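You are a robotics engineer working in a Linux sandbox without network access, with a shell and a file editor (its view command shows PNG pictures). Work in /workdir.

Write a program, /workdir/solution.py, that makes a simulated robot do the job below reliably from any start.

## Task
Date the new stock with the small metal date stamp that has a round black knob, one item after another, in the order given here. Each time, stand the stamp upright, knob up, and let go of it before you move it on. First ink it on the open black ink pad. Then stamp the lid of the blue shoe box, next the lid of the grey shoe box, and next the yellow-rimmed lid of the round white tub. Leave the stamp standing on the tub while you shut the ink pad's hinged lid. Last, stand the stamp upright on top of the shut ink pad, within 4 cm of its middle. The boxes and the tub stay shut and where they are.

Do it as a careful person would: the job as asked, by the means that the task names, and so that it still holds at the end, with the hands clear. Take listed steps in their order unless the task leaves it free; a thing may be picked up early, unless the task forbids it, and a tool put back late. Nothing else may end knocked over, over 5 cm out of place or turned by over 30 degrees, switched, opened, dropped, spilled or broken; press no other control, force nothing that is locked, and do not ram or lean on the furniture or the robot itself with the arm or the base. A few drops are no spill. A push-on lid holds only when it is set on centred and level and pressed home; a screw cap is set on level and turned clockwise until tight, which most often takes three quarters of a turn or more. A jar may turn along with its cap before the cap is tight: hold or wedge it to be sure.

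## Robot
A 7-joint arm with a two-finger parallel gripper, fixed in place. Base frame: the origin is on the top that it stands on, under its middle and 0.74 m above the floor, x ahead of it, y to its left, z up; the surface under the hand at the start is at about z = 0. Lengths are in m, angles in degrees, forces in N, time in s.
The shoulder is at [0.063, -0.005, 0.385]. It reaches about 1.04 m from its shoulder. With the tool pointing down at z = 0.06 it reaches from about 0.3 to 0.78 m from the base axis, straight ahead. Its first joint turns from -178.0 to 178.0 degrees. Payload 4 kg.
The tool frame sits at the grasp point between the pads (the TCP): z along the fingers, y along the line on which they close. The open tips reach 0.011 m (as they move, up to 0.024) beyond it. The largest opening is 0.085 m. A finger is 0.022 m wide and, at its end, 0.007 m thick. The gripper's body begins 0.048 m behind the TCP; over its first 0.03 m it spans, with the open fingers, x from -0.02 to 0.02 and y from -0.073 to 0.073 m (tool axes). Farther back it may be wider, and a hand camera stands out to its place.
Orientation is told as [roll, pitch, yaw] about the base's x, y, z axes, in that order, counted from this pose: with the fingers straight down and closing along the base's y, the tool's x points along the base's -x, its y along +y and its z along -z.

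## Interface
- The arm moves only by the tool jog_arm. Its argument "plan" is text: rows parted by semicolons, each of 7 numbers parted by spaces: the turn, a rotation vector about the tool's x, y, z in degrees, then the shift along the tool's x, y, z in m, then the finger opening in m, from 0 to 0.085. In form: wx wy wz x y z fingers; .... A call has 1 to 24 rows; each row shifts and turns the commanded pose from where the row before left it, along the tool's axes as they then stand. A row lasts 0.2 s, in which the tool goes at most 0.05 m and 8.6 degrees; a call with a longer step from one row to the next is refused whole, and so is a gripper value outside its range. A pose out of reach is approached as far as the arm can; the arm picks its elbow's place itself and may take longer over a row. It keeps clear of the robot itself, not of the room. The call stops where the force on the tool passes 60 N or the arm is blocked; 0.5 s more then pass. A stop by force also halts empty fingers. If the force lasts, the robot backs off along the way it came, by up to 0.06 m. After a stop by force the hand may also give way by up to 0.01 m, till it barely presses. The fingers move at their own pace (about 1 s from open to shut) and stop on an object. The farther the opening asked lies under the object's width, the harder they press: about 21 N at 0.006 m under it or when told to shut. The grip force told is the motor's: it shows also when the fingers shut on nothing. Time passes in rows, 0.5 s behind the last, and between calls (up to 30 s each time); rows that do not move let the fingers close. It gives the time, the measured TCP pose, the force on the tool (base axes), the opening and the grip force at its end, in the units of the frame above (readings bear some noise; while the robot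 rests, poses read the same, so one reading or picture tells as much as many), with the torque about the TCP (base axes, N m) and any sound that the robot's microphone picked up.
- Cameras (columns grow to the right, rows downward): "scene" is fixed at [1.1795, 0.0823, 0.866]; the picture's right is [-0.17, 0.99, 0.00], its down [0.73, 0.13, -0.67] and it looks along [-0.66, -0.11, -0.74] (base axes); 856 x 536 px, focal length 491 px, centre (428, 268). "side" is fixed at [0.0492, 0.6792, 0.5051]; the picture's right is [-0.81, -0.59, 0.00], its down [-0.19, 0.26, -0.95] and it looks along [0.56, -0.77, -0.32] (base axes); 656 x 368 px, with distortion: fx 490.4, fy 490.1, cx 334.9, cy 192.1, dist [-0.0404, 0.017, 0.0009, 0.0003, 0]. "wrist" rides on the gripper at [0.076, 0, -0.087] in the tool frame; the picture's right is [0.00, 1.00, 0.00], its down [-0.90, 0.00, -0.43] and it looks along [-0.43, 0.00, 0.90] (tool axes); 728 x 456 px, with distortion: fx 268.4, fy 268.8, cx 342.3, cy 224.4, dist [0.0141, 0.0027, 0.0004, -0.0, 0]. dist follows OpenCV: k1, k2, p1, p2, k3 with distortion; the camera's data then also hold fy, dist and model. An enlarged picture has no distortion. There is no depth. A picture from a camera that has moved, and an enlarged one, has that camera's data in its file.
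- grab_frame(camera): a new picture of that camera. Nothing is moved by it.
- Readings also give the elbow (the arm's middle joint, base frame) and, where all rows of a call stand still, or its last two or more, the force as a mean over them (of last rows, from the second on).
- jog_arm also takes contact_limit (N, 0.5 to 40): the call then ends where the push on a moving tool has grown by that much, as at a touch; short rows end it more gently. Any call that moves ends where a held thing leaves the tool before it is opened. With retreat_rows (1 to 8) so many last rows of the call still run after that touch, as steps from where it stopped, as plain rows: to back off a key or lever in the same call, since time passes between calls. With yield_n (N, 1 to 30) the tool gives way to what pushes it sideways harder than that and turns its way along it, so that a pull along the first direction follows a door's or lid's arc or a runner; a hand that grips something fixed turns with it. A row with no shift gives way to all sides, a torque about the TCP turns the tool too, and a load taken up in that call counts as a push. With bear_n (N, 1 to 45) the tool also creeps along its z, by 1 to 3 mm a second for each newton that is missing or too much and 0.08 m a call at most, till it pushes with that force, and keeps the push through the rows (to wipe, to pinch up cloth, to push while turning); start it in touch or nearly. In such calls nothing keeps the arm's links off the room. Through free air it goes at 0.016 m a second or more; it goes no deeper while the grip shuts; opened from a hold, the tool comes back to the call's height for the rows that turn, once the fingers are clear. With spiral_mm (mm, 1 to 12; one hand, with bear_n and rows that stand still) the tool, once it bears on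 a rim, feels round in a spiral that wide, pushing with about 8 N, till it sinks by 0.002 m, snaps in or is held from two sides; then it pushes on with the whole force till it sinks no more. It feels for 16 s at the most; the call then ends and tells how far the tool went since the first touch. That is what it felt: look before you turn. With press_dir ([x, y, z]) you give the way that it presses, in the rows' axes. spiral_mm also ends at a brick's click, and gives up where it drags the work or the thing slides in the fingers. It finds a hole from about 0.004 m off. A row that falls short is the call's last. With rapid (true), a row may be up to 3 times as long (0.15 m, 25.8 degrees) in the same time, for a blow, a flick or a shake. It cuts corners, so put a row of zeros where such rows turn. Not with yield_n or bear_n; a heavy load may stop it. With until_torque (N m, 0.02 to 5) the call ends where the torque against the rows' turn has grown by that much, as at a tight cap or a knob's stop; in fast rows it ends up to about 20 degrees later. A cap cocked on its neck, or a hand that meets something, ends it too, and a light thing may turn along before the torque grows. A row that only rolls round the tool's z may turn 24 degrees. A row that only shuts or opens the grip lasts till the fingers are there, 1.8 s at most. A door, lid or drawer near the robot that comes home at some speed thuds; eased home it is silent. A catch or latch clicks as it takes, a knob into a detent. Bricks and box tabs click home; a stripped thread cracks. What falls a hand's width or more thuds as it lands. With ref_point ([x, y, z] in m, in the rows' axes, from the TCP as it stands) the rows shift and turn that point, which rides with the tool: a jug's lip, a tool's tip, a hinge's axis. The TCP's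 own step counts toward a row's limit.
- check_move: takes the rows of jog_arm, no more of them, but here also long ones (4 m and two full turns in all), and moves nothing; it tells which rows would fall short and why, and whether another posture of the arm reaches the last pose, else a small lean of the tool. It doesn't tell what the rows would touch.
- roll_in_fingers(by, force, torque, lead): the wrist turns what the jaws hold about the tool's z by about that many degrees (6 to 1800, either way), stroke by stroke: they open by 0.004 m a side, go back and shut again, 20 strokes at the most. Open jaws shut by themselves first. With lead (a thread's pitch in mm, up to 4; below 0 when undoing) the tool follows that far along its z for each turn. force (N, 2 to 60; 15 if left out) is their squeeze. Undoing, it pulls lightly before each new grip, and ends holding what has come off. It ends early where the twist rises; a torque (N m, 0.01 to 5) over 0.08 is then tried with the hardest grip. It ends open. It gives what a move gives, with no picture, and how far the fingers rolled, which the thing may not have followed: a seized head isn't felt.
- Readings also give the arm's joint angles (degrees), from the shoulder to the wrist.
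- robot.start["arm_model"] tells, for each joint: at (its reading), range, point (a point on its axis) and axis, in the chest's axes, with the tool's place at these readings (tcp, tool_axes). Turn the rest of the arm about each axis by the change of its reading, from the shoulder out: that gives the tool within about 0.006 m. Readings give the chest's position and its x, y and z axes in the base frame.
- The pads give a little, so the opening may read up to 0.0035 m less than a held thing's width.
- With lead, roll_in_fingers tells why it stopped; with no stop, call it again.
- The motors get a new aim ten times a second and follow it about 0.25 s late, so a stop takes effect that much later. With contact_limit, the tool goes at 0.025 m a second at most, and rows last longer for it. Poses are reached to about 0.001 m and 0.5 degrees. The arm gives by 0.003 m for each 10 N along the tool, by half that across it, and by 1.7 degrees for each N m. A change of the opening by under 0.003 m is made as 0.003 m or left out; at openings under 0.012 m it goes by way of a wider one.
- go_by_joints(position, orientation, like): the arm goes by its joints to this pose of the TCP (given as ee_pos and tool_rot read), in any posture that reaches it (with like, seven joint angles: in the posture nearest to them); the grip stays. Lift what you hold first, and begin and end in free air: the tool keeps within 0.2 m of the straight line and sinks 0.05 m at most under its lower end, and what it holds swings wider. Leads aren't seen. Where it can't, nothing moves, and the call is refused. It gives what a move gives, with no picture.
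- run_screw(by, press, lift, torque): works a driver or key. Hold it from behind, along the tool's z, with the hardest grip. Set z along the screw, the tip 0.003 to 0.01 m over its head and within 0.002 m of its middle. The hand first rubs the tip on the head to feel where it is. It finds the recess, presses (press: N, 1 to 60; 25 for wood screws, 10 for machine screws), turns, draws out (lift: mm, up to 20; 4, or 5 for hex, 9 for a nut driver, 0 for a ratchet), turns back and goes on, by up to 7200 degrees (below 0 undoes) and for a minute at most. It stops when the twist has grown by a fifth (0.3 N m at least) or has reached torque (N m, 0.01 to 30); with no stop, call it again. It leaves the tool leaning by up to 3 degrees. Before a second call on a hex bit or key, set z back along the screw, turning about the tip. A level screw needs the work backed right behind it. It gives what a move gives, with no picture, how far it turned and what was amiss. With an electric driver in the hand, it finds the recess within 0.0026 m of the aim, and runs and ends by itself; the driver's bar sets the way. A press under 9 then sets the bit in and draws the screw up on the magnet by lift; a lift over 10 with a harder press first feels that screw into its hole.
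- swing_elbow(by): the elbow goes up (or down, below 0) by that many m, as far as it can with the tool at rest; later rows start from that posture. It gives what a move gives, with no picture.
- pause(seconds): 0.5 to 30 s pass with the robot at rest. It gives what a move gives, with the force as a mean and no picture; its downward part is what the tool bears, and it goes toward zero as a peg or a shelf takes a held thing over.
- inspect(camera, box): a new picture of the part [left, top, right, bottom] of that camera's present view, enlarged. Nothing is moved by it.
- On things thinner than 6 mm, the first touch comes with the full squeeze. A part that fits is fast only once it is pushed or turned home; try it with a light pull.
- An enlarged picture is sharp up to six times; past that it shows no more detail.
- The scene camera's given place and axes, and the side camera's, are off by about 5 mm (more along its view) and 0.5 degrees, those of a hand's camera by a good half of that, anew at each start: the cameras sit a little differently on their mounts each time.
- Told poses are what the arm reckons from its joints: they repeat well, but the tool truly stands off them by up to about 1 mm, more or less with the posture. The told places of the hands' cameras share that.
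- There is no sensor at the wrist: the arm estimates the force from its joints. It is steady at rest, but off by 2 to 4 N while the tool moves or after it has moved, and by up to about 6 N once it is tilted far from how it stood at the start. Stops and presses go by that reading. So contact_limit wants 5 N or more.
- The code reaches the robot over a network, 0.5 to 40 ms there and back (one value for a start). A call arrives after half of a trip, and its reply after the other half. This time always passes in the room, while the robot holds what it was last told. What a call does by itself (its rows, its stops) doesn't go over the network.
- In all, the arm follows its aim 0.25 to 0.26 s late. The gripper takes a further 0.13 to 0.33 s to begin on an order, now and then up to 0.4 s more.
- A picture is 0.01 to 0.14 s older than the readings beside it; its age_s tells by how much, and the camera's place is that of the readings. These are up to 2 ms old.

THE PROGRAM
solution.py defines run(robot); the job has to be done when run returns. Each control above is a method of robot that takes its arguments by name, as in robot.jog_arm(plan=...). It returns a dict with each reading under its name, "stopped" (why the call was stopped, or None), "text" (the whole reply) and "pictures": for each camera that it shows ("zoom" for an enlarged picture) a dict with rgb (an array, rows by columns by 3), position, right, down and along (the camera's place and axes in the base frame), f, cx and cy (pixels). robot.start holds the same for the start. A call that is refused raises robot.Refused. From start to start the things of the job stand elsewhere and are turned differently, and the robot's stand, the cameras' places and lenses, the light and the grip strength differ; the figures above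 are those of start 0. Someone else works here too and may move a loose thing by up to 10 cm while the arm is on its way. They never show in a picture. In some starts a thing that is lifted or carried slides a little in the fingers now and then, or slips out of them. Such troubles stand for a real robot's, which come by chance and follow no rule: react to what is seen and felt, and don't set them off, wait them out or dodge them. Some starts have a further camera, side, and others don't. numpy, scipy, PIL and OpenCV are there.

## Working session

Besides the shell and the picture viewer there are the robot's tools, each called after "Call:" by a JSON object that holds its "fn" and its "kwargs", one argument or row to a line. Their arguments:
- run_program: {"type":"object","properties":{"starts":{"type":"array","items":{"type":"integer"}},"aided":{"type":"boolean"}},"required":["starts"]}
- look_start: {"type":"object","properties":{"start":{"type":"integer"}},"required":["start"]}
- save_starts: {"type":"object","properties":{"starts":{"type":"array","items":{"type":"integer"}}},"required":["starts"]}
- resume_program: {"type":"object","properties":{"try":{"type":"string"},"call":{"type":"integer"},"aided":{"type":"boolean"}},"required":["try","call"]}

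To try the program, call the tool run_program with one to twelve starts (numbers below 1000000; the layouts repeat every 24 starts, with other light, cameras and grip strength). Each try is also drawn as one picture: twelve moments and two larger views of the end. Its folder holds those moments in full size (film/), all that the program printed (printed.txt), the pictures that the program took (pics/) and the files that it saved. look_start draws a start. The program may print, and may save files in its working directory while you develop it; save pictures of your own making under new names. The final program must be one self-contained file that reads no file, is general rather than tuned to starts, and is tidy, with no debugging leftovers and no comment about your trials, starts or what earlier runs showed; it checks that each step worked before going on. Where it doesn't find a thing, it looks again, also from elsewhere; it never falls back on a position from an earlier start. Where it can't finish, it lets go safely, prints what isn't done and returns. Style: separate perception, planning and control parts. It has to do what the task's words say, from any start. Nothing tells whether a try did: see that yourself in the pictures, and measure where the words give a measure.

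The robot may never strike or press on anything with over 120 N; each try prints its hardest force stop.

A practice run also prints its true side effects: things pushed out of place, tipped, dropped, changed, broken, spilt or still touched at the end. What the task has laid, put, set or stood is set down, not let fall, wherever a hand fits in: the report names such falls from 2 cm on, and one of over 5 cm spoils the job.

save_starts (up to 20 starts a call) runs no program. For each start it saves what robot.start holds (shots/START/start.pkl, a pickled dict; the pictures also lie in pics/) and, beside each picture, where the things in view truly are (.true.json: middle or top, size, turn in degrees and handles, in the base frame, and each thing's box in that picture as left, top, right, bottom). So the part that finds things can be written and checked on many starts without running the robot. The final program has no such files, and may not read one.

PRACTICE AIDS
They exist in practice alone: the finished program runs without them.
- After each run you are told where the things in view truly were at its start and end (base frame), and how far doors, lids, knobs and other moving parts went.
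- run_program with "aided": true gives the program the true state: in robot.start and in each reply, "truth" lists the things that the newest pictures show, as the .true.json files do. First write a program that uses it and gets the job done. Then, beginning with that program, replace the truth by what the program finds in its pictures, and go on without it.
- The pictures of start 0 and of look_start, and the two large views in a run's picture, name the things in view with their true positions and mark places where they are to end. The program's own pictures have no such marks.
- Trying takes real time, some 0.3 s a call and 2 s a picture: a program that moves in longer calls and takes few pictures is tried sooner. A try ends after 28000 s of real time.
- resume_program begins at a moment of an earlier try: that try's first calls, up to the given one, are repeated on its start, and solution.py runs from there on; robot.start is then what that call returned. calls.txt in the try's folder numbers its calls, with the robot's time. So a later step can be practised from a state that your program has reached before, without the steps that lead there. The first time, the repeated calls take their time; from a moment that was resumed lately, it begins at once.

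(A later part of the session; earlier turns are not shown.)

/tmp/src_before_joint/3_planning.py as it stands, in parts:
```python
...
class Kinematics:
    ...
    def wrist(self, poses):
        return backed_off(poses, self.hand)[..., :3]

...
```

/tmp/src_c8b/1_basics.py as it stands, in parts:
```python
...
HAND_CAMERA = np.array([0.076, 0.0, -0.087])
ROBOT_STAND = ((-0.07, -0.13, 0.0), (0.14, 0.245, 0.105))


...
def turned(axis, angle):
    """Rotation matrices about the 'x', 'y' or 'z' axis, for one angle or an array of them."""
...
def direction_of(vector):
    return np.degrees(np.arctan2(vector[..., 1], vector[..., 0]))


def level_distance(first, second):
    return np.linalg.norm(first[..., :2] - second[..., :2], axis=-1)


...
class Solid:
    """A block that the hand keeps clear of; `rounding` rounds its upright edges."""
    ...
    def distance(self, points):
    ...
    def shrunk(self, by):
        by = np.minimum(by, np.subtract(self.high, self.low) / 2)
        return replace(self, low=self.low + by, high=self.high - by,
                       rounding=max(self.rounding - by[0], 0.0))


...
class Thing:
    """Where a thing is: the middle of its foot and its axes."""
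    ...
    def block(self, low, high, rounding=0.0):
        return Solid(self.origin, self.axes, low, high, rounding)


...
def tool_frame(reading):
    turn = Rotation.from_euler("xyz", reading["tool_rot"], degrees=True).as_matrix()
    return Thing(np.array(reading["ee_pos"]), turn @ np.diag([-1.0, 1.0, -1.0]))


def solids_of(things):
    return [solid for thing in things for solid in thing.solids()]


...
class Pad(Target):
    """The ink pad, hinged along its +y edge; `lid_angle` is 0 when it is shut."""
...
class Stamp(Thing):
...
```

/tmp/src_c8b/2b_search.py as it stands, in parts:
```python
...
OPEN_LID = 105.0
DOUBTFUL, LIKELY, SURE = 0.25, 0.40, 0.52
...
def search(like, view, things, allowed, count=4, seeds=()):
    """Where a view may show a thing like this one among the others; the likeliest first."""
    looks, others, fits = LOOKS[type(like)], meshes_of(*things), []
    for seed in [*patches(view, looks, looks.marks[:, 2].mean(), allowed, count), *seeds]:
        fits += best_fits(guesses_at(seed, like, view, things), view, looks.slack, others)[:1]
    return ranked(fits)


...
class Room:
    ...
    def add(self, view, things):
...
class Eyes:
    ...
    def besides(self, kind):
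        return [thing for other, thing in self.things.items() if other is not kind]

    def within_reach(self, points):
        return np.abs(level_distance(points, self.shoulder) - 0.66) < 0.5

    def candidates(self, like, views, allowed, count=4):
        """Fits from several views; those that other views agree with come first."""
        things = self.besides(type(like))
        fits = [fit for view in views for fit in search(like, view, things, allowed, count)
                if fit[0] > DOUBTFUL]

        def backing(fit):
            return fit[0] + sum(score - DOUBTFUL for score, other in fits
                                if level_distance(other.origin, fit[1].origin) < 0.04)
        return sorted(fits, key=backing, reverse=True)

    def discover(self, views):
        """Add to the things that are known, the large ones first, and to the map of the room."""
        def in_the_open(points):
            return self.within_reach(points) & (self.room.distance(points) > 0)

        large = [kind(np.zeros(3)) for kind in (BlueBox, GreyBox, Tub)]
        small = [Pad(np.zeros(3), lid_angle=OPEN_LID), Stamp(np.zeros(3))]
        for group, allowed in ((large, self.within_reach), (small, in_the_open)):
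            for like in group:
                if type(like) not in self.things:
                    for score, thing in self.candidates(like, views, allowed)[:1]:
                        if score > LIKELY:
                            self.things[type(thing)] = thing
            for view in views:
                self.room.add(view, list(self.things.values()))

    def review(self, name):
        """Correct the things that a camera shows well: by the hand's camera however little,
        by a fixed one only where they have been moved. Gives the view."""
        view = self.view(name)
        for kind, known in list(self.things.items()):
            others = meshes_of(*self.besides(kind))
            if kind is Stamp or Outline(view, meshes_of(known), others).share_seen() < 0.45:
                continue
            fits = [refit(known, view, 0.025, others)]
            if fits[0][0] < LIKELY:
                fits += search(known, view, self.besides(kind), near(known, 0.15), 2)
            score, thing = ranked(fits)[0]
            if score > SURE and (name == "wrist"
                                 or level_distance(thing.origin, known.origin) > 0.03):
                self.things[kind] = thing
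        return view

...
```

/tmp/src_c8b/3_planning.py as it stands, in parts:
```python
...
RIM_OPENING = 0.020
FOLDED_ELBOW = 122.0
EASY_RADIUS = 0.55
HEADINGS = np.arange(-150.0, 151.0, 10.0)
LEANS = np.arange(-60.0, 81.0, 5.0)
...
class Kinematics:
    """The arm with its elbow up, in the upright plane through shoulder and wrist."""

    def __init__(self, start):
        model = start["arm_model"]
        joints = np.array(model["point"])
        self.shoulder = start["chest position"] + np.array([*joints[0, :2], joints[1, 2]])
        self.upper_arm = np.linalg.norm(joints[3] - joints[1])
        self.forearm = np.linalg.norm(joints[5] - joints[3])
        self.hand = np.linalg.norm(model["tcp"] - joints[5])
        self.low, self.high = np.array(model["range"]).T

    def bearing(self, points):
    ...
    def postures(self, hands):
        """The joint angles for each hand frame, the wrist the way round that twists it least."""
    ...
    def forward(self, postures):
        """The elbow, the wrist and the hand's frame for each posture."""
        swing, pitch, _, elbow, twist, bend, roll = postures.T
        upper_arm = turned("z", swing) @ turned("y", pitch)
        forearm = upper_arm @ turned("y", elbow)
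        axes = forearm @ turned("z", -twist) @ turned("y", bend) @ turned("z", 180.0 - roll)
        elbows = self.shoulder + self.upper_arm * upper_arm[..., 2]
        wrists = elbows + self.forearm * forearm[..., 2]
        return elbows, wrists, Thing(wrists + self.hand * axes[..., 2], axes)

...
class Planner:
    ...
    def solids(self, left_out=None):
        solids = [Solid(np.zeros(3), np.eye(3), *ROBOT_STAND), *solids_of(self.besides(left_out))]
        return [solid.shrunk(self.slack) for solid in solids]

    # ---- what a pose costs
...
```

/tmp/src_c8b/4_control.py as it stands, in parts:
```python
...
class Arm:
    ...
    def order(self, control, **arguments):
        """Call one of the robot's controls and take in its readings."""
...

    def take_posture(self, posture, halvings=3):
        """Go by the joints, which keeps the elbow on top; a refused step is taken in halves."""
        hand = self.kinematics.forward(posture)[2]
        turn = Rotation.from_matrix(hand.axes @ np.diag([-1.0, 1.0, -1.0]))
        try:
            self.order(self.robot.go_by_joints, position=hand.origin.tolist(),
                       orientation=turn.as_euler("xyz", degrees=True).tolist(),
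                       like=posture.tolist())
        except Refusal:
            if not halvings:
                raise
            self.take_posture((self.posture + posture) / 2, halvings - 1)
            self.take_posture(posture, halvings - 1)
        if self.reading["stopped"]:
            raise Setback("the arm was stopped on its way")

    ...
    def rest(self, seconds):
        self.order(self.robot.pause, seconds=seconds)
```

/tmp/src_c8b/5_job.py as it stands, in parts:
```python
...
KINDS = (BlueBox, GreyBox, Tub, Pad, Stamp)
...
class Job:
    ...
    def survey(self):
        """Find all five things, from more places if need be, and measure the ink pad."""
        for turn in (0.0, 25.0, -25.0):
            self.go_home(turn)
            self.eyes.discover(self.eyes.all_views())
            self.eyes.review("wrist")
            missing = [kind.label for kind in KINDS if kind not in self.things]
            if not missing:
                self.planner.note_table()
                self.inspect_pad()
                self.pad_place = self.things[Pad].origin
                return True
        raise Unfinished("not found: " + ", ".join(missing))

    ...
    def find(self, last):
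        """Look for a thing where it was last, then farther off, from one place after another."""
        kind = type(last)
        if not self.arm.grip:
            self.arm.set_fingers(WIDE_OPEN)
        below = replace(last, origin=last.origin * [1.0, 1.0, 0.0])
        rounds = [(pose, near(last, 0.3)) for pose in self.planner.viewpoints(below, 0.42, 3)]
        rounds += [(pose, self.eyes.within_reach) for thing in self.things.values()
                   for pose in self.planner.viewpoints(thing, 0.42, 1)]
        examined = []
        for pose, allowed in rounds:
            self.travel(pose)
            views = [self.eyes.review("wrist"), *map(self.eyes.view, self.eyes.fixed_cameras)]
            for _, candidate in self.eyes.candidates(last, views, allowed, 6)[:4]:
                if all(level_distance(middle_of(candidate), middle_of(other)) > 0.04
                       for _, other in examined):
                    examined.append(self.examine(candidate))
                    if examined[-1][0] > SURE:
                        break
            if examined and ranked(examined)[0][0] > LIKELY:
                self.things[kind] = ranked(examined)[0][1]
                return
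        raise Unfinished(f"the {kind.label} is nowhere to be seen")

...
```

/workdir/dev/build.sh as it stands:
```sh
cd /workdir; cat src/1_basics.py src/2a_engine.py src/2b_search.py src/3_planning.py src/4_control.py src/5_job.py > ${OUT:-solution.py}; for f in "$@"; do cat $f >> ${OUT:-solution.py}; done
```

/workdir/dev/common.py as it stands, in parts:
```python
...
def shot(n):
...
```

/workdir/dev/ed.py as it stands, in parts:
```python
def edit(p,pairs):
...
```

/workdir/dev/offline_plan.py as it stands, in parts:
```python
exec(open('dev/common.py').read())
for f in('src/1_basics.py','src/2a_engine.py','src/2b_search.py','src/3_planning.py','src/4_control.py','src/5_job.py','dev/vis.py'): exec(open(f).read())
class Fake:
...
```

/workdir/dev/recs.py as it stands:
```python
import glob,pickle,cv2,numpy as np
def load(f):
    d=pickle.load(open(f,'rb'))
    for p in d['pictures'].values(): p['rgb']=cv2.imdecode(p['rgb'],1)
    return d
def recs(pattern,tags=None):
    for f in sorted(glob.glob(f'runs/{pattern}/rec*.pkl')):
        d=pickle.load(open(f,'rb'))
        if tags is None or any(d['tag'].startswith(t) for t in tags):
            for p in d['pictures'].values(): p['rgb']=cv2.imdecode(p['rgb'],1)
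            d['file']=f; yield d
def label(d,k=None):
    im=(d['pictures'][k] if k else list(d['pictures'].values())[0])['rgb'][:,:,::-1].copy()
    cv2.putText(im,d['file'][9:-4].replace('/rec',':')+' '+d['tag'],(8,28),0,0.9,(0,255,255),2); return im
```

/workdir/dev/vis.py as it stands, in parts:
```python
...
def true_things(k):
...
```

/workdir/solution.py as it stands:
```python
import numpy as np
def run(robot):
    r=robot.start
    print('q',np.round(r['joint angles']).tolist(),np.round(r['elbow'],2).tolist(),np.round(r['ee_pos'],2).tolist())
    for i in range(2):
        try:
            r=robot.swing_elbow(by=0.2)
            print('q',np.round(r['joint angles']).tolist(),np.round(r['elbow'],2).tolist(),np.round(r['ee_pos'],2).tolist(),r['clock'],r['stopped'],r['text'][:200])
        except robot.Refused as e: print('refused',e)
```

View /workdir/shots/78/pics/000_scene.png

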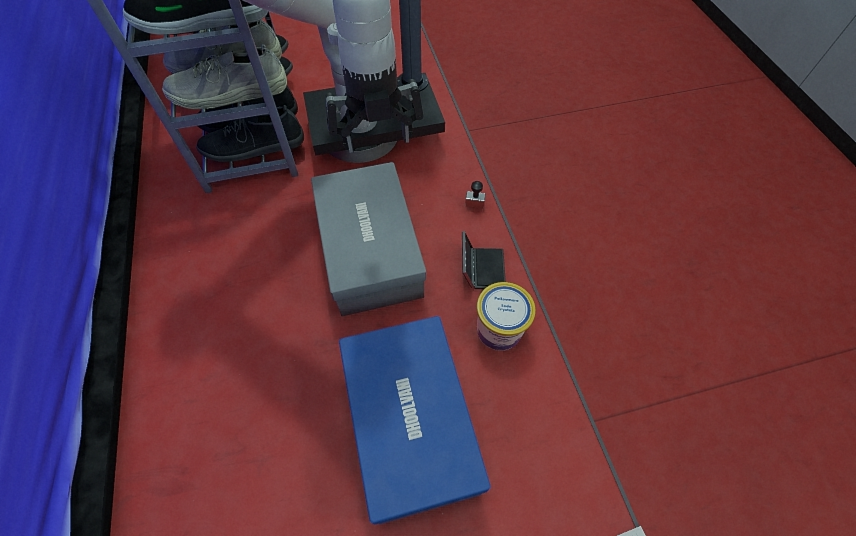

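Call:
{"fn": "run_program", "kwargs": {
  "starts": [78,102,223,296],
  "aided": true
}}

```text
start 78: the program ran to its end; ended at 4 s after 2 calls; force stops 0; side effects: none; picture: runs/048_start78/film.png
truly, at the start (base frame, m): date stamp middle [0.326, 0.24, 0.041], turned -114.0 degrees; ink pad middle [0.52, 0.215, 0.007], turned 164.0 degrees; box lid middle [0.82, -0.047, 0.102], turned -180.0 degrees; box lid middle [0.4, -0.047, 0.102], turned -180.0 degrees; lid middle [0.673, 0.187, 0.106], turned 69.0 degrees; ink pad lid middle [0.505, 0.163, 0.04], turned to 110.1 degrees (shut 0.0, open 180.0); shoe box middle [0.4, -0.047, 0.058], turned -180.0 degrees
truly, at the end (base frame, m): date stamp middle [0.326, 0.24, 0.041], turned -114.0 degrees; ink pad middle [0.52, 0.215, 0.007], turned 164.0 degrees; box lid middle [0.82, -0.047, 0.102], turned -180.0 degrees; box lid middle [0.4, -0.047, 0.102], turned -180.0 degrees; lid middle [0.673, 0.187, 0.106], turned 69.0 degrees; ink pad lid middle [0.505, 0.163, 0.04], turned to 110.1 degrees (shut 0.0, open 180.0); shoe box middle [0.4, -0.047, 0.058], turned -180.0 degrees
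truly, parts that move: ink pad lid turns from 0 (shut) to 180 (open) degrees: 110.1 at the start, 110.1 to 110.1 on the way, 110.1 at the end
q [128.0, -50.0, 76.0, 93.0, 48.0, 99.0, 130.0] [0.26, -0.24, 0.66] [0.46, -0.0, 0.4]
q [138.0, -18.0, 128.0, 93.0, 14.0, 76.0, 169.0] [0.16, -0.07, 0.79] [0.46, -0.0, 0.4] 2.5 None clock: 2.5
ee_pos: [0.4593, -0.0041, 0.4047]
tool_rot: [0.0, 0.0, 0.0]
contact_force: [1.2, 0.9, -0.5]
ft_torque: [-0.06, 0.23, 0.07]
opening: 0.0852
gripper_force: 0.1
joint angles: [137.8, -17.6, 12
q [148.0, -15.0, 144.0, 93.0, 9.0, 75.0, 174.0] [0.16, -0.04, 0.79] [0.46, -0.0, 0.4] 3.9 None clock: 3.9
ee_pos: [0.4594, -0.0041, 0.4047]
tool_rot: [0.0, 0.0, 0.0]
contact_force: [0.3, 0.7, -0.6]
ft_torque: [-0.13, 0.14, 0.02]
opening: 0.0852
gripper_force: 0.0
joint angles: [148.1, -14.8, 14

start 102: the program ran to its end; ended at 3 s after 2 calls; force stops 0; side effects: none; picture: runs/048_start102/film.png
truly, at the start (base frame, m): date stamp middle [0.326, 0.24, 0.041], turned -114.0 degrees; ink pad middle [0.52, 0.215, 0.007], turned 164.0 degrees; box lid middle [0.82, -0.047, 0.102], turned -180.0 degrees; box lid middle [0.4, -0.047, 0.102], turned -180.0 degrees; lid middle [0.673, 0.187, 0.106], turned 69.0 degrees; ink pad lid middle [0.505, 0.163, 0.04], turned to 110.1 degrees (shut 0.0, open 180.0); shoe box middle [0.4, -0.047, 0.058], turned -180.0 degrees; soda crystals tub middle [0.673, 0.187, 0.054], turned 69.0 degrees
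truly, at the end (base frame, m): date stamp middle [0.326, 0.24, 0.041], turned -114.0 degrees; ink pad middle [0.52, 0.215, 0.007], turned 164.0 degrees; box lid middle [0.82, -0.047, 0.102], turned -180.0 degrees; box lid middle [0.4, -0.047, 0.102], turned -180.0 degrees; lid middle [0.673, 0.187, 0.106], turned 69.0 degrees; ink pad lid middle [0.505, 0.163, 0.04], turned to 110.1 degrees (shut 0.0, open 180.0); shoe box middle [0.4, -0.047, 0.058], turned -180.0 degrees; soda crystals tub middle [0.673, 0.187, 0.054], turned 69.0 degrees
truly, parts that move: ink pad lid turns from 0 (shut) to 180 (open) degrees: 110.1 at the start, 110.1 to 110.1 on the way, 110.1 at the end
q [125.0, -43.0, 87.0, 98.0, 43.0, 86.0, 137.0] [0.23, -0.22, 0.7] [0.46, -0.01, 0.37]
q [137.0, -20.0, 128.0, 98.0, 16.0, 71.0, 167.0] [0.17, -0.08, 0.78] [0.46, -0.01, 0.37] 2.2 None clock: 2.2
ee_pos: [0.4603, -0.0071, 0.3708]
tool_rot: [0.1, -0.1, 0.0]
contact_force: [-2.4, -0.9, 0.2]
ft_torque: [0.0, -0.1, -0.08]
opening: 0.0851
gripper_force: 0.0
joint angles: [137.3, -19.7, 1
q [145.0, -17.0, 140.0, 97.0, 12.0, 70.0, 172.0] [0.17, -0.06, 0.79] [0.46, -0.01, 0.37] 3.3 None clock: 3.3
ee_pos: [0.4603, -0.0073, 0.3706]
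tool_rot: [0.1, -0.1, 0.0]
contact_force: [-1.7, -1.8, 0.7]
ft_torque: [0.18, -0.05, -0.18]
opening: 0.0851
gripper_force: 0.1
joint angles: [144.8, -17.2,

start 223: the program ran to its end; ended at 3 s after 2 calls; force stops 0; side effects: none; picture: runs/048_start223/film.png
truly, at the start (base frame, m): date stamp middle [0.564, 0.419, 0.041], turned -131.0 degrees; ink pad middle [0.552, 0.07, 0.007], turned -3.0 degrees; box lid middle [0.294, -0.17, 0.102], turned 90.0 degrees; box lid middle [0.294, 0.25, 0.102], turned 90.0 degrees; lid middle [0.481, -0.089, 0.106], turned -23.0 degrees; ink pad lid middle [0.555, 0.125, 0.04], turned to 110.1 degrees (shut 0.0, open 180.0); soda crystals tub middle [0.481, -0.089, 0.054], turned -23.0 degrees; shoe box middle [0.294, -0.17, 0.058], turned 90.0 degrees; shoe box middle [0.294, 0.25, 0.058], turned 90.0 degrees
truly, at the end (base frame, m): date stamp middle [0.564, 0.419, 0.041], turned -131.0 degrees; ink pad middle [0.552, 0.07, 0.007], turned -3.0 degrees; box lid middle [0.294, -0.17, 0.102], turned 90.0 degrees; box lid middle [0.294, 0.25, 0.102], turned 90.0 degrees; lid middle [0.481, -0.089, 0.106], turned -23.0 degrees; ink pad lid middle [0.555, 0.125, 0.04], turned to 110.1 degrees (shut 0.0, open 180.0); soda crystals tub middle [0.481, -0.089, 0.054], turned -23.0 degrees; shoe box middle [0.294, -0.17, 0.058], turned 90.0 degrees; shoe box middle [0.294, 0.25, 0.058], turned 90.0 degrees
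truly, parts that move: ink pad lid turns from 0 (shut) to 180 (open) degrees: 110.1 at the start, 110.1 to 110.1 on the way, 110.1 at the end
q [57.0, 40.0, 95.0, 101.0, -40.0, 85.0, -136.0] [0.22, 0.22, 0.71] [0.45, 0.01, 0.36]
q [31.0, 15.0, 38.0, 100.0, -10.0, 68.0, -170.0] [0.16, 0.05, 0.79] [0.45, 0.0, 0.36] 2.7 None clock: 2.7
ee_pos: [0.446, 0.005, 0.363]
tool_rot: [0.0, 0.1, -0.2]
contact_force: [0.7, -0.3, -0.3]
ft_torque: [-0.04, 0.04, 0.03]
opening: 0.0852
gripper_force: 0.0
joint angles: [30.6, 14.7, 38.2, 
q [31.0, 15.0, 38.0, 100.0, -10.0, 68.0, -170.0] [0.16, 0.05, 0.79] [0.45, 0.01, 0.36] 3.5 None clock: 3.5
ee_pos: [0.4459, 0.0051, 0.3629]
tool_rot: [0.0, 0.1, -0.2]
contact_force: [0.8, 0.0, -0.2]
ft_torque: [-0.07, 0.06, 0.03]
opening: 0.0852
gripper_force: 0.1
joint angles: [30.7, 14.7, 38.2

start 296: the program ran to its end; ended at 4 s after 2 calls; force stops 0; side effects: none; picture: runs/048_start296/film.png
truly, at the start (base frame, m): date stamp middle [0.353, 0.17, 0.041], turned 125.0 degrees; ink pad middle [0.613, 0.08, 0.007], turned -47.0 degrees; box lid middle [0.87, -0.116, 0.102], turned 180.0 degrees; box lid middle [0.45, -0.116, 0.102], turned 180.0 degrees; lid middle [0.964, 0.131, 0.106], turned 42.0 degrees; ink pad lid middle [0.653, 0.117, 0.04], turned to 110.1 degrees (shut 0.0, open 180.0); shoe box middle [0.45, -0.116, 0.058], turned 180.0 degrees
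truly, at the end (base frame, m): date stamp middle [0.353, 0.17, 0.041], turned 125.0 degrees; ink pad middle [0.613, 0.08, 0.007], turned -47.0 degrees; box lid middle [0.87, -0.116, 0.102], turned 180.0 degrees; box lid middle [0.45, -0.116, 0.102], turned 180.0 degrees; lid middle [0.964, 0.131, 0.106], turned 42.0 degrees; ink pad lid middle [0.653, 0.117, 0.04], turned to 110.1 degrees (shut 0.0, open 180.0); shoe box middle [0.45, -0.116, 0.058], turned 180.0 degrees
truly, parts that move: ink pad lid turns from 0 (shut) to 180 (open) degrees: 110.1 at the start, 110.1 to 110.1 on the way, 110.1 at the end
q [-34.0, 42.0, -92.0, 90.0, 42.0, 92.0, 122.0] [0.28, -0.16, 0.7] [0.45, 0.11, 0.41]
q [-16.0, 18.0, -42.0, 90.0, 12.0, 76.0, 153.0] [0.18, -0.04, 0.79] [0.45, 0.11, 0.41] 2.5 None clock: 2.5
ee_pos: [0.4475, 0.1065, 0.4053]
tool_rot: [0.1, -0.1, -0.1]
contact_force: [1.7, -0.4, 0.4]
ft_torque: [0.07, 0.29, 0.01]
opening: 0.0852
gripper_force: 0.1
joint angles: [-15.7, 17.8, -41
q [-2.0, 15.0, -22.0, 91.0, 6.0, 75.0, 159.0] [0.16, -0.01, 0.79] [0.45, 0.11, 0.41] 3.9 None clock: 3.9
ee_pos: [0.4475, 0.1066, 0.4052]
tool_rot: [0.1, -0.2, -0.1]
contact_force: [1.4, 0.1, 1.9]
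ft_torque: [0.03, 0.22, -0.09]
opening: 0.0852
gripper_force: 0.0
joint angles: [-1.7, 14.7, -21.
```

View /workdir/runs/041_start1200/film.png

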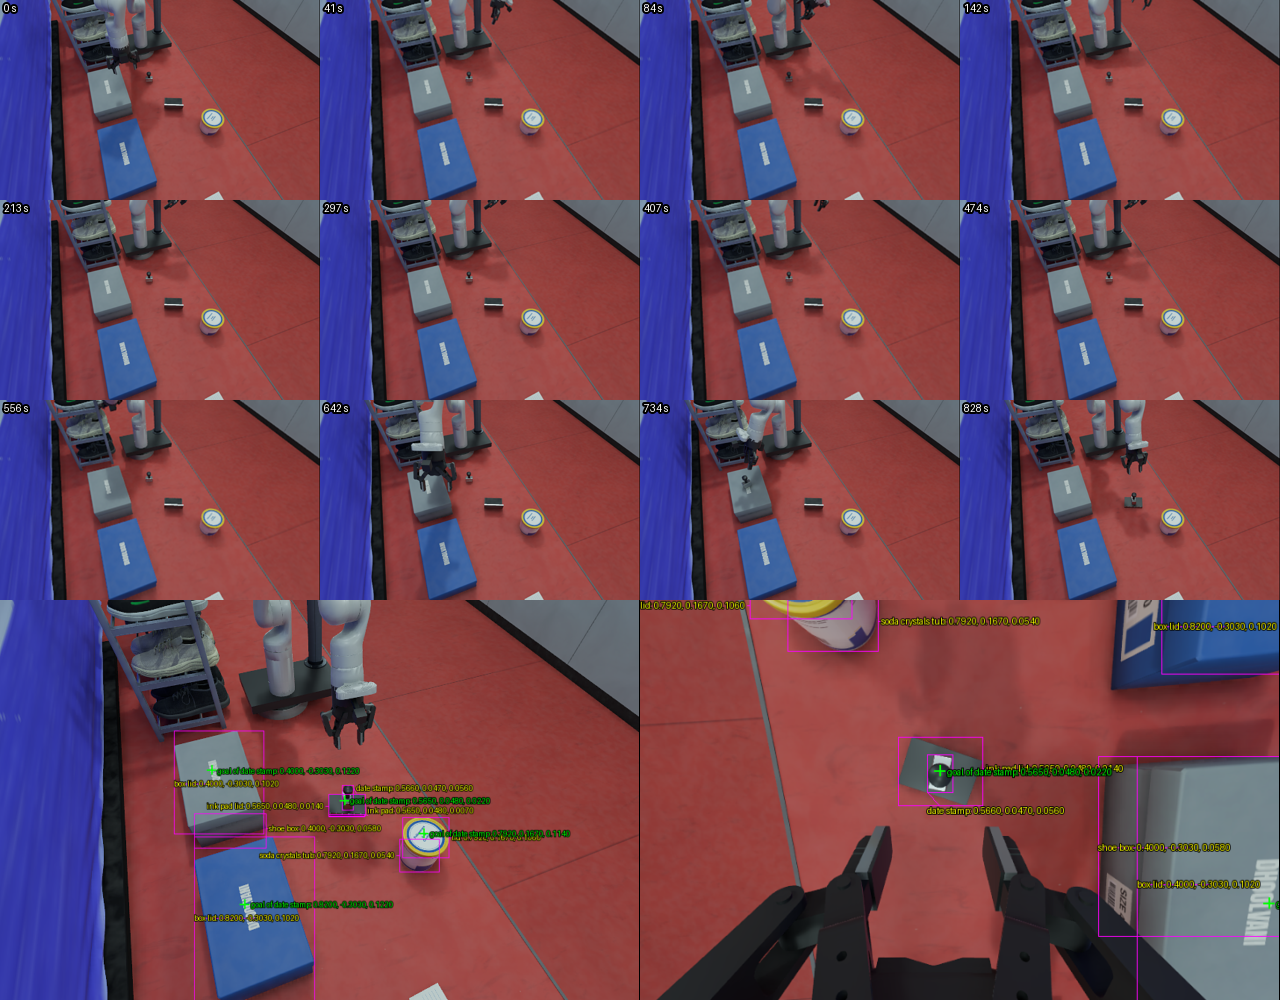

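```bash
cd /workdir && cat runs/041_start1200/printed.txt | cut -c1-300; wc -l runs/041_start1200/calls.txt; ls runs/041_start1200/pics | head -50 | tr '\n' ' '; cat dev/common.py; cat dev/tap.py
```

```text
436 runs/041_start1200/calls.txt
000_scene.json 000_scene.png 000_side.json 000_side.png 000_wrist.json 000_wrist.png 006_wrist.json 006_wrist.png 007_scene.json 007_scene.png 008_side.json 008_side.png 009_wrist.json 009_wrist.png 011_zoom.json 011_zoom.png 012_zoom.json 012_zoom.png 013_scene.json 013_scene.png 018_wrist.json 018_wrist.png 019_scene.json 019_scene.png 020_side.json 020_side.png 063_wrist.json 063_wrist.png 064_scene.json 064_scene.png 065_side.json 065_side.png 089_wrist.json 089_wrist.png 090_scene.json 090_scene.png 091_side.json 091_side.png 093_zoom.json 093_zoom.png 111_wrist.json 111_wrist.png 112_scene.json 112_scene.png 113_side.json 113_side.png 115_zoom.json 115_zoom.png 133_wrist.json 133_wrist.png import sys,json,time,pickle,glob; sys.path.insert(0,'dev')
from recs import *; from sheet import sheet
def shot(n):
    s=pickle.load(open(f'shots/{n}/start.pkl','rb')); k={}
    for cam in s['pictures']:
        for t in json.load(open(f'shots/{n}/pics/000_{cam}.true.json'))['things']:
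            key=t['name']
            if key=='box lid':
                old=[q for q in k if q.startswith('box') and np.linalg.norm(np.subtract(k[q]['centre'],t['centre']))<0.2]
                key=old[0] if old else 'box%d'%sum(q.startswith('box') for q in k)
            k[key]=t
    return s,k
def named(T):
    a,b=T.pop('box0'),T.pop('box1')
    if np.linalg.norm(a.origin-T['tub'].origin)>np.linalg.norm(b.origin-T['tub'].origin): a,b=b,a
    T['blue box'],T['grey box']=a,b; return T


import pickle, time
class Tap:
    """dev wrapper: logs calls and truth"""
    def __init__(s,robot):
        s.robot=robot; s.start=robot.start; s.Refused=robot.Refused; s.n=0; s.known={}; s.last=robot.start; s.f=open('log.txt','w'); s.t0=time.process_time(); s.pics=0
        s.note(robot.start,'start')
    def log(s,*a): print(*a,file=s.f,flush=True)
    def note(s,r,name):
        if 'ee_pos' in r: s.last=r
        for t in r.get('truth',[]):
            key=t['name']
            if key=='box lid':
                old=[k for k in s.known if k.startswith('box') and np.linalg.norm(np.subtract(s.known[k]['centre'],t['centre']))<0.2]
                key=old[0] if old else 'box%d'%sum(k.startswith('box') for k in s.known)
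            elif key not in('date stamp','ink pad','ink pad lid','lid'): continue
            if key in s.known and key!='date stamp' and key!='ink pad lid' and np.linalg.norm(np.subtract(s.known[key]['centre'],t['centre']))>0.003:
                for out in(print,s.log): out('MOVED',s.last['clock'],key,s.known[key]['centre'],t['centre'],s.known[key].get('yaw'),t.get('yaw'))
            s.known[key]=t
        if r.get('pictures'):
            s.pics+=1
            pics={k:dict(v,rgb=cv2.imencode('.jpg',v['rgb'],[1,97])[1]) for k,v in r['pictures'].items()}
            pickle.dump(dict(tag=name,pictures=pics,known=dict(s.known),reading={k:v for k,v in s.last.items() if k not in('pictures','truth')}),open('rec%03d.pkl'%s.n,'wb'))
    def __getattr__(s,name):
        f=getattr(s.robot,name)
        def call(**k):
            try: r=f(**k)
            except s.Refused as e: s.log('   REFUSED',name,str(e)[:300]); raise
            s.n+=1; s.note(r,name)
            if name=='check_move':
                if 'short' in r['text']: s.log('  ',s.n,'chk',r['text'][:170])
            elif 'ee_pos' in r:
                extra=[l for l in r['text'].split('\n') if l.split(':')[0] not in('clock','ee_pos','tool_rot','contact_force','ft_torque','opening','gripper_force','joint angles','elbow','chest position','chest axes','mean force',"joints allow a turn about the tool's z of")]
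                s.log('  ',s.n,name[:3],r['clock'],r['ee_pos'],r['tool_rot'],r['opening'],np.round(r['joint angles']).astype(int).tolist(),np.round(r['contact_force']).astype(int).tolist(),r['stopped'] or '',str(extra)[:260] if extra else '')
                if any(w in r['text'] for w in('leant','blocked','left the')): print('NOTE',s.n,r['clock'],str(extra)[:200])
            else: s.log('  ',s.n,name,k)
            return r
        return call
def brief(x,tap=None):
    if isinstance(x,Thing):
        out='%s(%s yaw %.0f'%(type(x).__name__,np.round(x.origin,3).tolist(),direction_of(x.axes[:,0]))
        if isinstance(x,Stamp): out+=' tilt %.0f dir %.0f'%(x.tilt,direction_of(x.axes[:,2]))
        if isinstance(x,Pad): out+=' lid %.0f'%x.lid_angle
        keys={Stamp:['date stamp'],Pad:['ink pad'],Tub:['lid']}.get(type(x),['box0','box1'])
        ts=[tap.known[k] for k in keys if k in tap.known] if tap else []
        if ts:
            c=x.point([0,0,.0405]) if isinstance(x,Stamp) else x.origin
            t=min(ts,key=lambda t:np.linalg.norm(c[:2]-t['centre'][:2]))
            out+=' ERR %s tyaw %s'%(np.round((c-t['centre'])*1000)[:3 if isinstance(x,Stamp) else 2].astype(int).tolist(),t.get('yaw'))
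            if isinstance(x,Stamp): out+=' ttilt %s'%t.get('tilt')
            if isinstance(x,Pad) and 'ink pad lid' in tap.known: out+=' tlid %s'%tap.known['ink pad lid']['now']
        return out+')'
    if isinstance(x,np.ndarray): return str(np.round(x,3).tolist()) if x.size<8 else 'array%s'%(x.shape,)
    if isinstance(x,(list,tuple)): return '['+', '.join(brief(y,tap) for y in x[:5])+']'
    if isinstance(x,float): return '%.3f'%x
    if isinstance(x,type): return x.__name__
    if isinstance(x,Move): return 'Move(%s %s %s)'%(brief(x.pose),x.hold or brief(x.push),x.on_target)
    if isinstance(x,(bool,int,str,type(None),np.bool_)): return str(x)
    return '..'
_run=run
def run(robot):
    tap=Tap(robot); count={}
    def trace(cls,name,loud=False,after=None):
        f=getattr(cls,name)
        def g(self,*a,**k):
            count[name]=count.get(name,0)+1; head='%s(%s)'%(name,', '.join(brief(x) for x in a if not callable(x) or isinstance(x,type)))
            if loud: tap.log('>>',head)
            t=time.process_time()
            try: r=f(self,*a,**k)
            except (Setback,Unfinished) as e:
                tap.log('<<',name,'RAISED',repr(e))
                if not getattr(e,'told',0): print('SETBACK',tap.n,tap.last['clock'],name,e); e.told=1
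                raise
            tap.log('<<',head if not loud else name,'->',brief(r,tap),after(self) if after else '','%.1fs'%(time.process_time()-t)); return r
        setattr(cls,name,g)
    allthings=lambda s:'\n      '+'\n      '.join(brief(t,tap) for t in s.things.values())
    for n in('take_stamp','put_stamp','push_stamp','push_pad','find','examine','recover','shut_pad','inspect_pad','go_home','set_down','withdraw'): trace(Job,n,True)
    for n in('still_there','travel_for'): trace(Job,n)
    for n in('measure','candidates','sight'): trace(Eyes,n)
    trace(Eyes,'discover',after=allthings); trace(Eyes,'review',after=allthings); trace(Eyes,'measure_lid',after=lambda s:brief(s.things[Pad],tap))
    if 'extra_traces' in globals(): extra_traces(trace,tap)
    _run(tap)
    print('calls',tap.n,'pics',tap.pics,'clock',tap.last['clock'],'cpu %.0f'%(time.process_time()-tap.t0),{k:count.get(k,0) for k in('take_stamp','put_stamp','push_stamp','find','shut_pad','go_home')})
```

```bash
cd /workdir && cat > /tmp/ext.py <<'E'
src=open('dev/offline_plan.py').read().split("if __name__")[0]; exec(src)
R={k:[] for k in KINDS}
for n in range(24):
    s,k=shot(n)
    try: T=true_things(k)
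    except Exception as e: print(n,e); continue
    for kind,t in T.items():
        d=t.origin-[0.063,-0.005,0]; R[kind].append([t.origin[0],t.origin[1],np.hypot(*d[:2]),direction_of(d)])
for k,v in R.items(): v=np.array(v); print(k.label,len(v),v.min(0).round(2),v.max(0).round(2))
import cv2,glob
fs=sorted(glob.glob('runs/041_start1200/pics/*_wrist.png'))[2:10]+sorted(glob.glob('runs/041_start1200/pics/*_side.png'))[2:6]
ims=[cv2.resize(cv2.imread(f),(400,250)) for f in fs]
cv2.imwrite('dev/s.png',np.vstack([np.hstack(ims[i:i+4]) for i in range(0,12,4)]))
E
OMP_NUM_THREADS=1 python3 /tmp/ext.py
```

```text
blue box 24 [  0.28  -0.3    0.27 -50.3 ] [ 0.97  0.42  0.93 32.42]
grey box 24 [  0.28  -0.3    0.27 -42.83] [ 0.55  0.25  0.53 49.86]
tub 24 [  0.47  -0.42   0.43 -45.56] [ 1.05  0.71  0.99 47.9 ]
ink pad 24 [  0.42  -0.15   0.39 -16.87] [ 0.85  0.54  0.79 51.65]
stamp 24 [  0.3   -0.1    0.24 -17.9 ] [ 0.58  0.42  0.66 48.86]
```

View /workdir/dev/s.png

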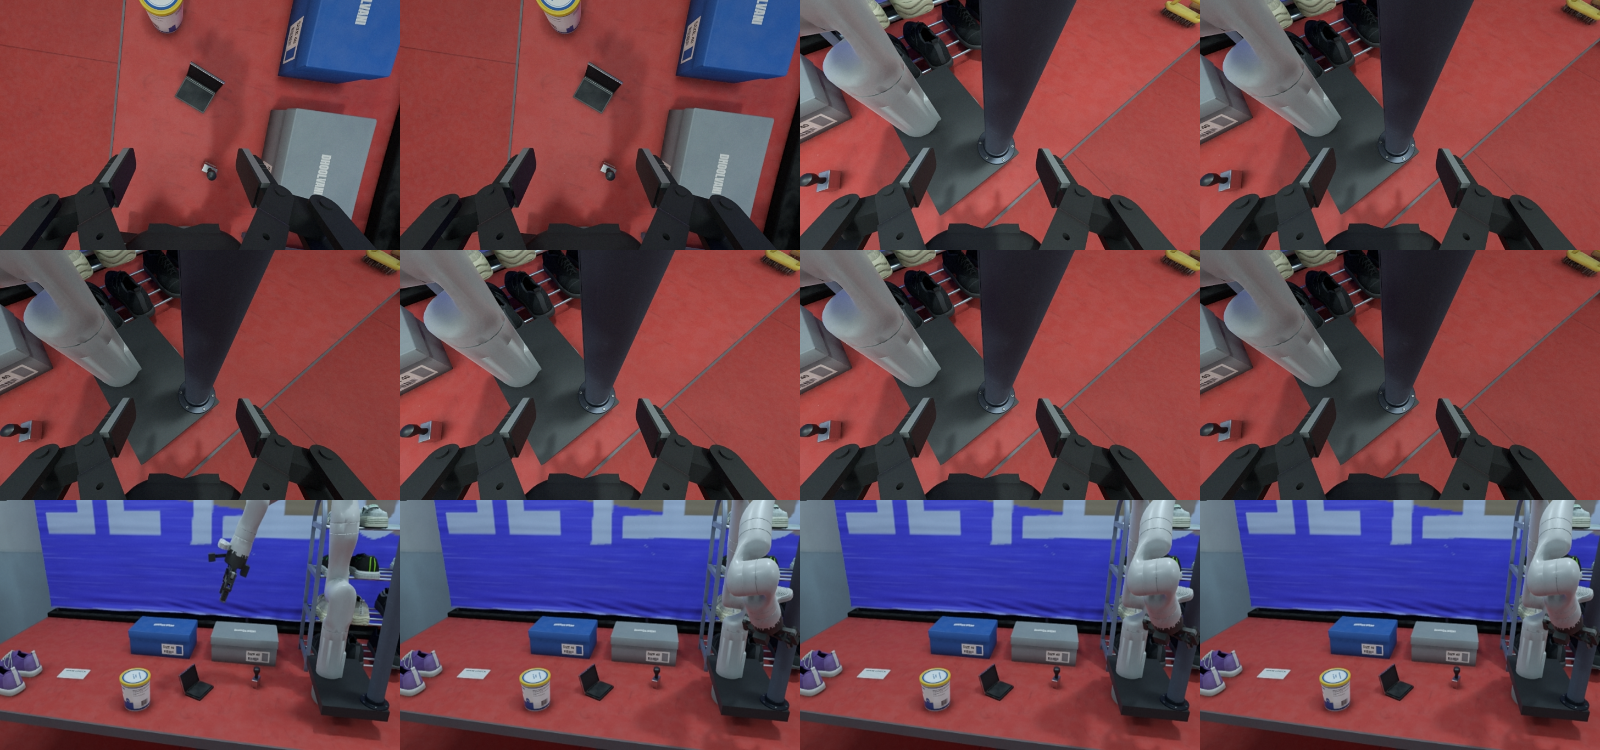

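```bash
cd /workdir && cat > /tmp/e1.py <<'E'
import sys; sys.path.insert(0,'dev')
from ed import edit
edit('1_basics.py',[("ROBOT_STAND = ((-0.07, -0.13, 0.0), (0.14, 0.245, 0.105))\n",
"""ROBOT_PLATE = ((-0.07, -0.13, 0.0), (0.14, 0.245, 0.105))
ROBOT_POST = ((0.0, 0.15, 0.0), (0.08, 0.23, 0.6))
""")])
edit('3_planning.py',[
("FOLDED_ELBOW = 122.0\n","FOLDED_ELBOW = 122.0\nWIDEST_SWING = 85.0\n"),
('''    """The arm with its elbow up, in the upright plane through shoulder and wrist."""
''','''    """The arm ahead of its stand, its elbow up in the upright plane of shoulder and wrist."""
'''),
('''        self.low, self.high = np.array(model["range"]).T
''','''        self.low, self.high = np.array([(-WIDEST_SWING, WIDEST_SWING), *model["range"][1:]]).T
'''),
("        swing, pitch, _, elbow, twist, bend, roll = postures.T\n","        swing, pitch, spin, elbow, twist, bend, roll = postures.T\n"),
('''        forearm = upper_arm @ turned("y", elbow)
''','''        forearm = upper_arm @ turned("z", -spin) @ turned("y", elbow)
'''),
("""        solids = [Solid(np.zeros(3), np.eye(3), *ROBOT_STAND), *solids_of(self.besides(left_out))]
        return [solid.shrunk(self.slack) for solid in solids]
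""","""        stand = [Thing(np.zeros(3)).block(*part) for part in (ROBOT_PLATE, ROBOT_POST)]
        return [solid.shrunk(self.slack) for solid in stand + solids_of(self.besides(left_out))]
""")])
edit('4_control.py',[("    def take_posture(self, posture, halvings=3):",
'''    def raise_elbow(self):
        """Bring an elbow that stands out to a side up over the base, the hand at rest."""
        with suppress(Refusal):
            self.order(self.robot.swing_elbow, by=0.25)

    def take_posture(self, posture, halvings=3):''')])
edit('2b_search.py',[
("""        return np.abs(level_distance(points, self.shoulder) - 0.66) < 0.5
""","""        ahead = points[..., 0] > ROBOT_PLATE[1][0]
        return ahead & (level_distance(points, self.shoulder) < 1.16)
"""),
(("    def candidates(self, like, views","        def backing"),
'''    def candidates(self, like, views, allowed=None, count=4):
        """Fits from several views; those that other views agree with come first."""
        def possible(points):
            return self.within_reach(points) & (allowed(points) if allowed else True)

        things = self.besides(type(like))
        fits = [fit for view in views for fit in search(like, view, things, possible, count)
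                if fit[0] > DOUBTFUL]

'''),
(("    def discover(self, views):","    def review("),
'''    def discover(self, views):
        """Look for the large things that are still missing, then afresh for the small ones, and
        add to the map of the room."""
        def in_the_open(points):
            return self.room.distance(points) > 0

        large = [kind(np.zeros(3)) for kind in (BlueBox, GreyBox, Tub) if kind not in self.things]
        small = [Pad(np.zeros(3), lid_angle=OPEN_LID), Stamp(np.zeros(3))]
        for group, allowed in ((large, None), (small, in_the_open)):
            for like in group:
                for score, thing in self.candidates(like, views, allowed)[:1]:
                    if score > LIKELY:
                        self.things[type(thing)] = thing
            for view in views:
                self.room.add(view, list(self.things.values()))

''')])
edit('5_job.py',[("""        for turn in (0.0, 25.0, -25.0):
""","""        self.arm.raise_elbow()
        for turn in (0.0, 25.0, -25.0):
"""),
("""        rounds += [(pose, self.eyes.within_reach) for thing""","""        rounds += [(pose, None) for thing""")])
E
python3 /tmp/e1.py && cat > /tmp/fk.py <<'E'
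src=open('dev/offline_plan.py').read().split("if __name__")[0]; exec(src)
for n in (0,4,78,102,223,296,241):
    s,k=shot(n); K=Kinematics(s); e,w,h=K.forward(np.array(s['joint angles'])); t=tool_frame(s)
    print(n,np.round(1000*(e-s['elbow'])),np.round(1000*(h.origin-t.origin),1),np.degrees(Rotation.from_matrix(h.axes.T@t.axes).magnitude()).round(2),K.low,K.high)
E
OMP_NUM_THREADS=1 python3 /tmp/fk.py
```

```text
0 [-2.  5. -1.] [ 3.   0.9 -0.5] 0.09 [ -85. -126. -175.    2. -175. -117. -175.] [ 85. 126. 175. 145. 175. 117. 175.]
4 [ 6.  8. -3.] [10.4  4.4 -6.6] 0.04 [ -85. -126. -175.    2. -175. -117. -175.] [ 85. 126. 175. 145. 175. 117. 175.]
78 [ -6. -10.  -5.] [ -1.6 -11.4  -9.3] 0.09 [ -85. -126. -175.    2. -175. -117. -175.] [ 85. 126. 175. 145. 175. 117. 175.]
102 [ -6. -10.  -5.] [ -3.6 -13.9  -8.6] 0.06 [ -85. -126. -175.    2. -175. -117. -175.] [ 85. 126. 175. 145. 175. 117. 175.]
223 [-13.   3.   4.] [-16.4  -1.1   8.2] 0.07 [ -85. -126. -175.    2. -175. -117. -175.] [ 85. 126. 175. 145. 175. 117. 175.]
296 [11.  7. -5.] [14.6  4.5 -9. ] 0.06 [ -85. -126. -175.    2. -175. -117. -175.] [ 85. 126. 175. 145. 175. 117. 175.]
241 [-13.   4.   4.] [-16.8   1.    7.8] 0.04 [ -85. -126. -175.    2. -175. -117. -175.] [ 85. 126. 175. 145. 175. 117. 175.]
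```

```bash
cd /workdir && bash dev/build.sh && python3 dev/unused.py; awk 'length>100' solution.py; head -20 dev/synth.py; bash dev/build.sh dev/tap.py
```

```text
unused ['_', '__init__', 'run']
undefined set()
import sys
A=sys.argv[1:]; sys.argv=['x','-']
exec(open('dev/lying.py').read())
pts=lambda t:np.vstack([fr.point(m.points) for m,fr in meshes_of(t)])
def gap(a,bs): return min(so.distance(pts(a)).min() for b in bs for so in b.solids())
def open_room(j):
    R=j.eyes.room
    if not hasattr(R,'d0'): R.d0=R.distances.copy()
    tall=R.d0<0
    for t in j.things.values():
        if not isinstance(t,Box): tall=tall&(level_distance(R.points,t.origin)>.2)
    R.distances=R.cell*(ndimage.distance_transform_edt(~tall)-ndimage.distance_transform_edt(tall))
def layout(j,T0,rng):
    g,b=T0[GreyBox],T0[BlueBox]; u=unit(b.origin-g.origin); v=np.cross(UP,u)
    if (T0[Pad].origin-g.origin)@v<0: v=-v
    at=lambda a,c:g.origin+a*u+c*v; r=lambda t:level_distance(t.origin,SH)
    while True:
        tub=Tub(at(rng.uniform(.27,.61),.19+.28*rng.uniform()**2))
        pad=Pad(at(rng.uniform(0,.42),.18+.28*rng.uniform()**1.7),turned('z',rng.uniform(0,360)),110.)
        st=Stamp(at(rng.uniform(-.2,.12),.14+.33*rng.uniform()**1.3),turned('z',rng.uniform(0,360)))
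```

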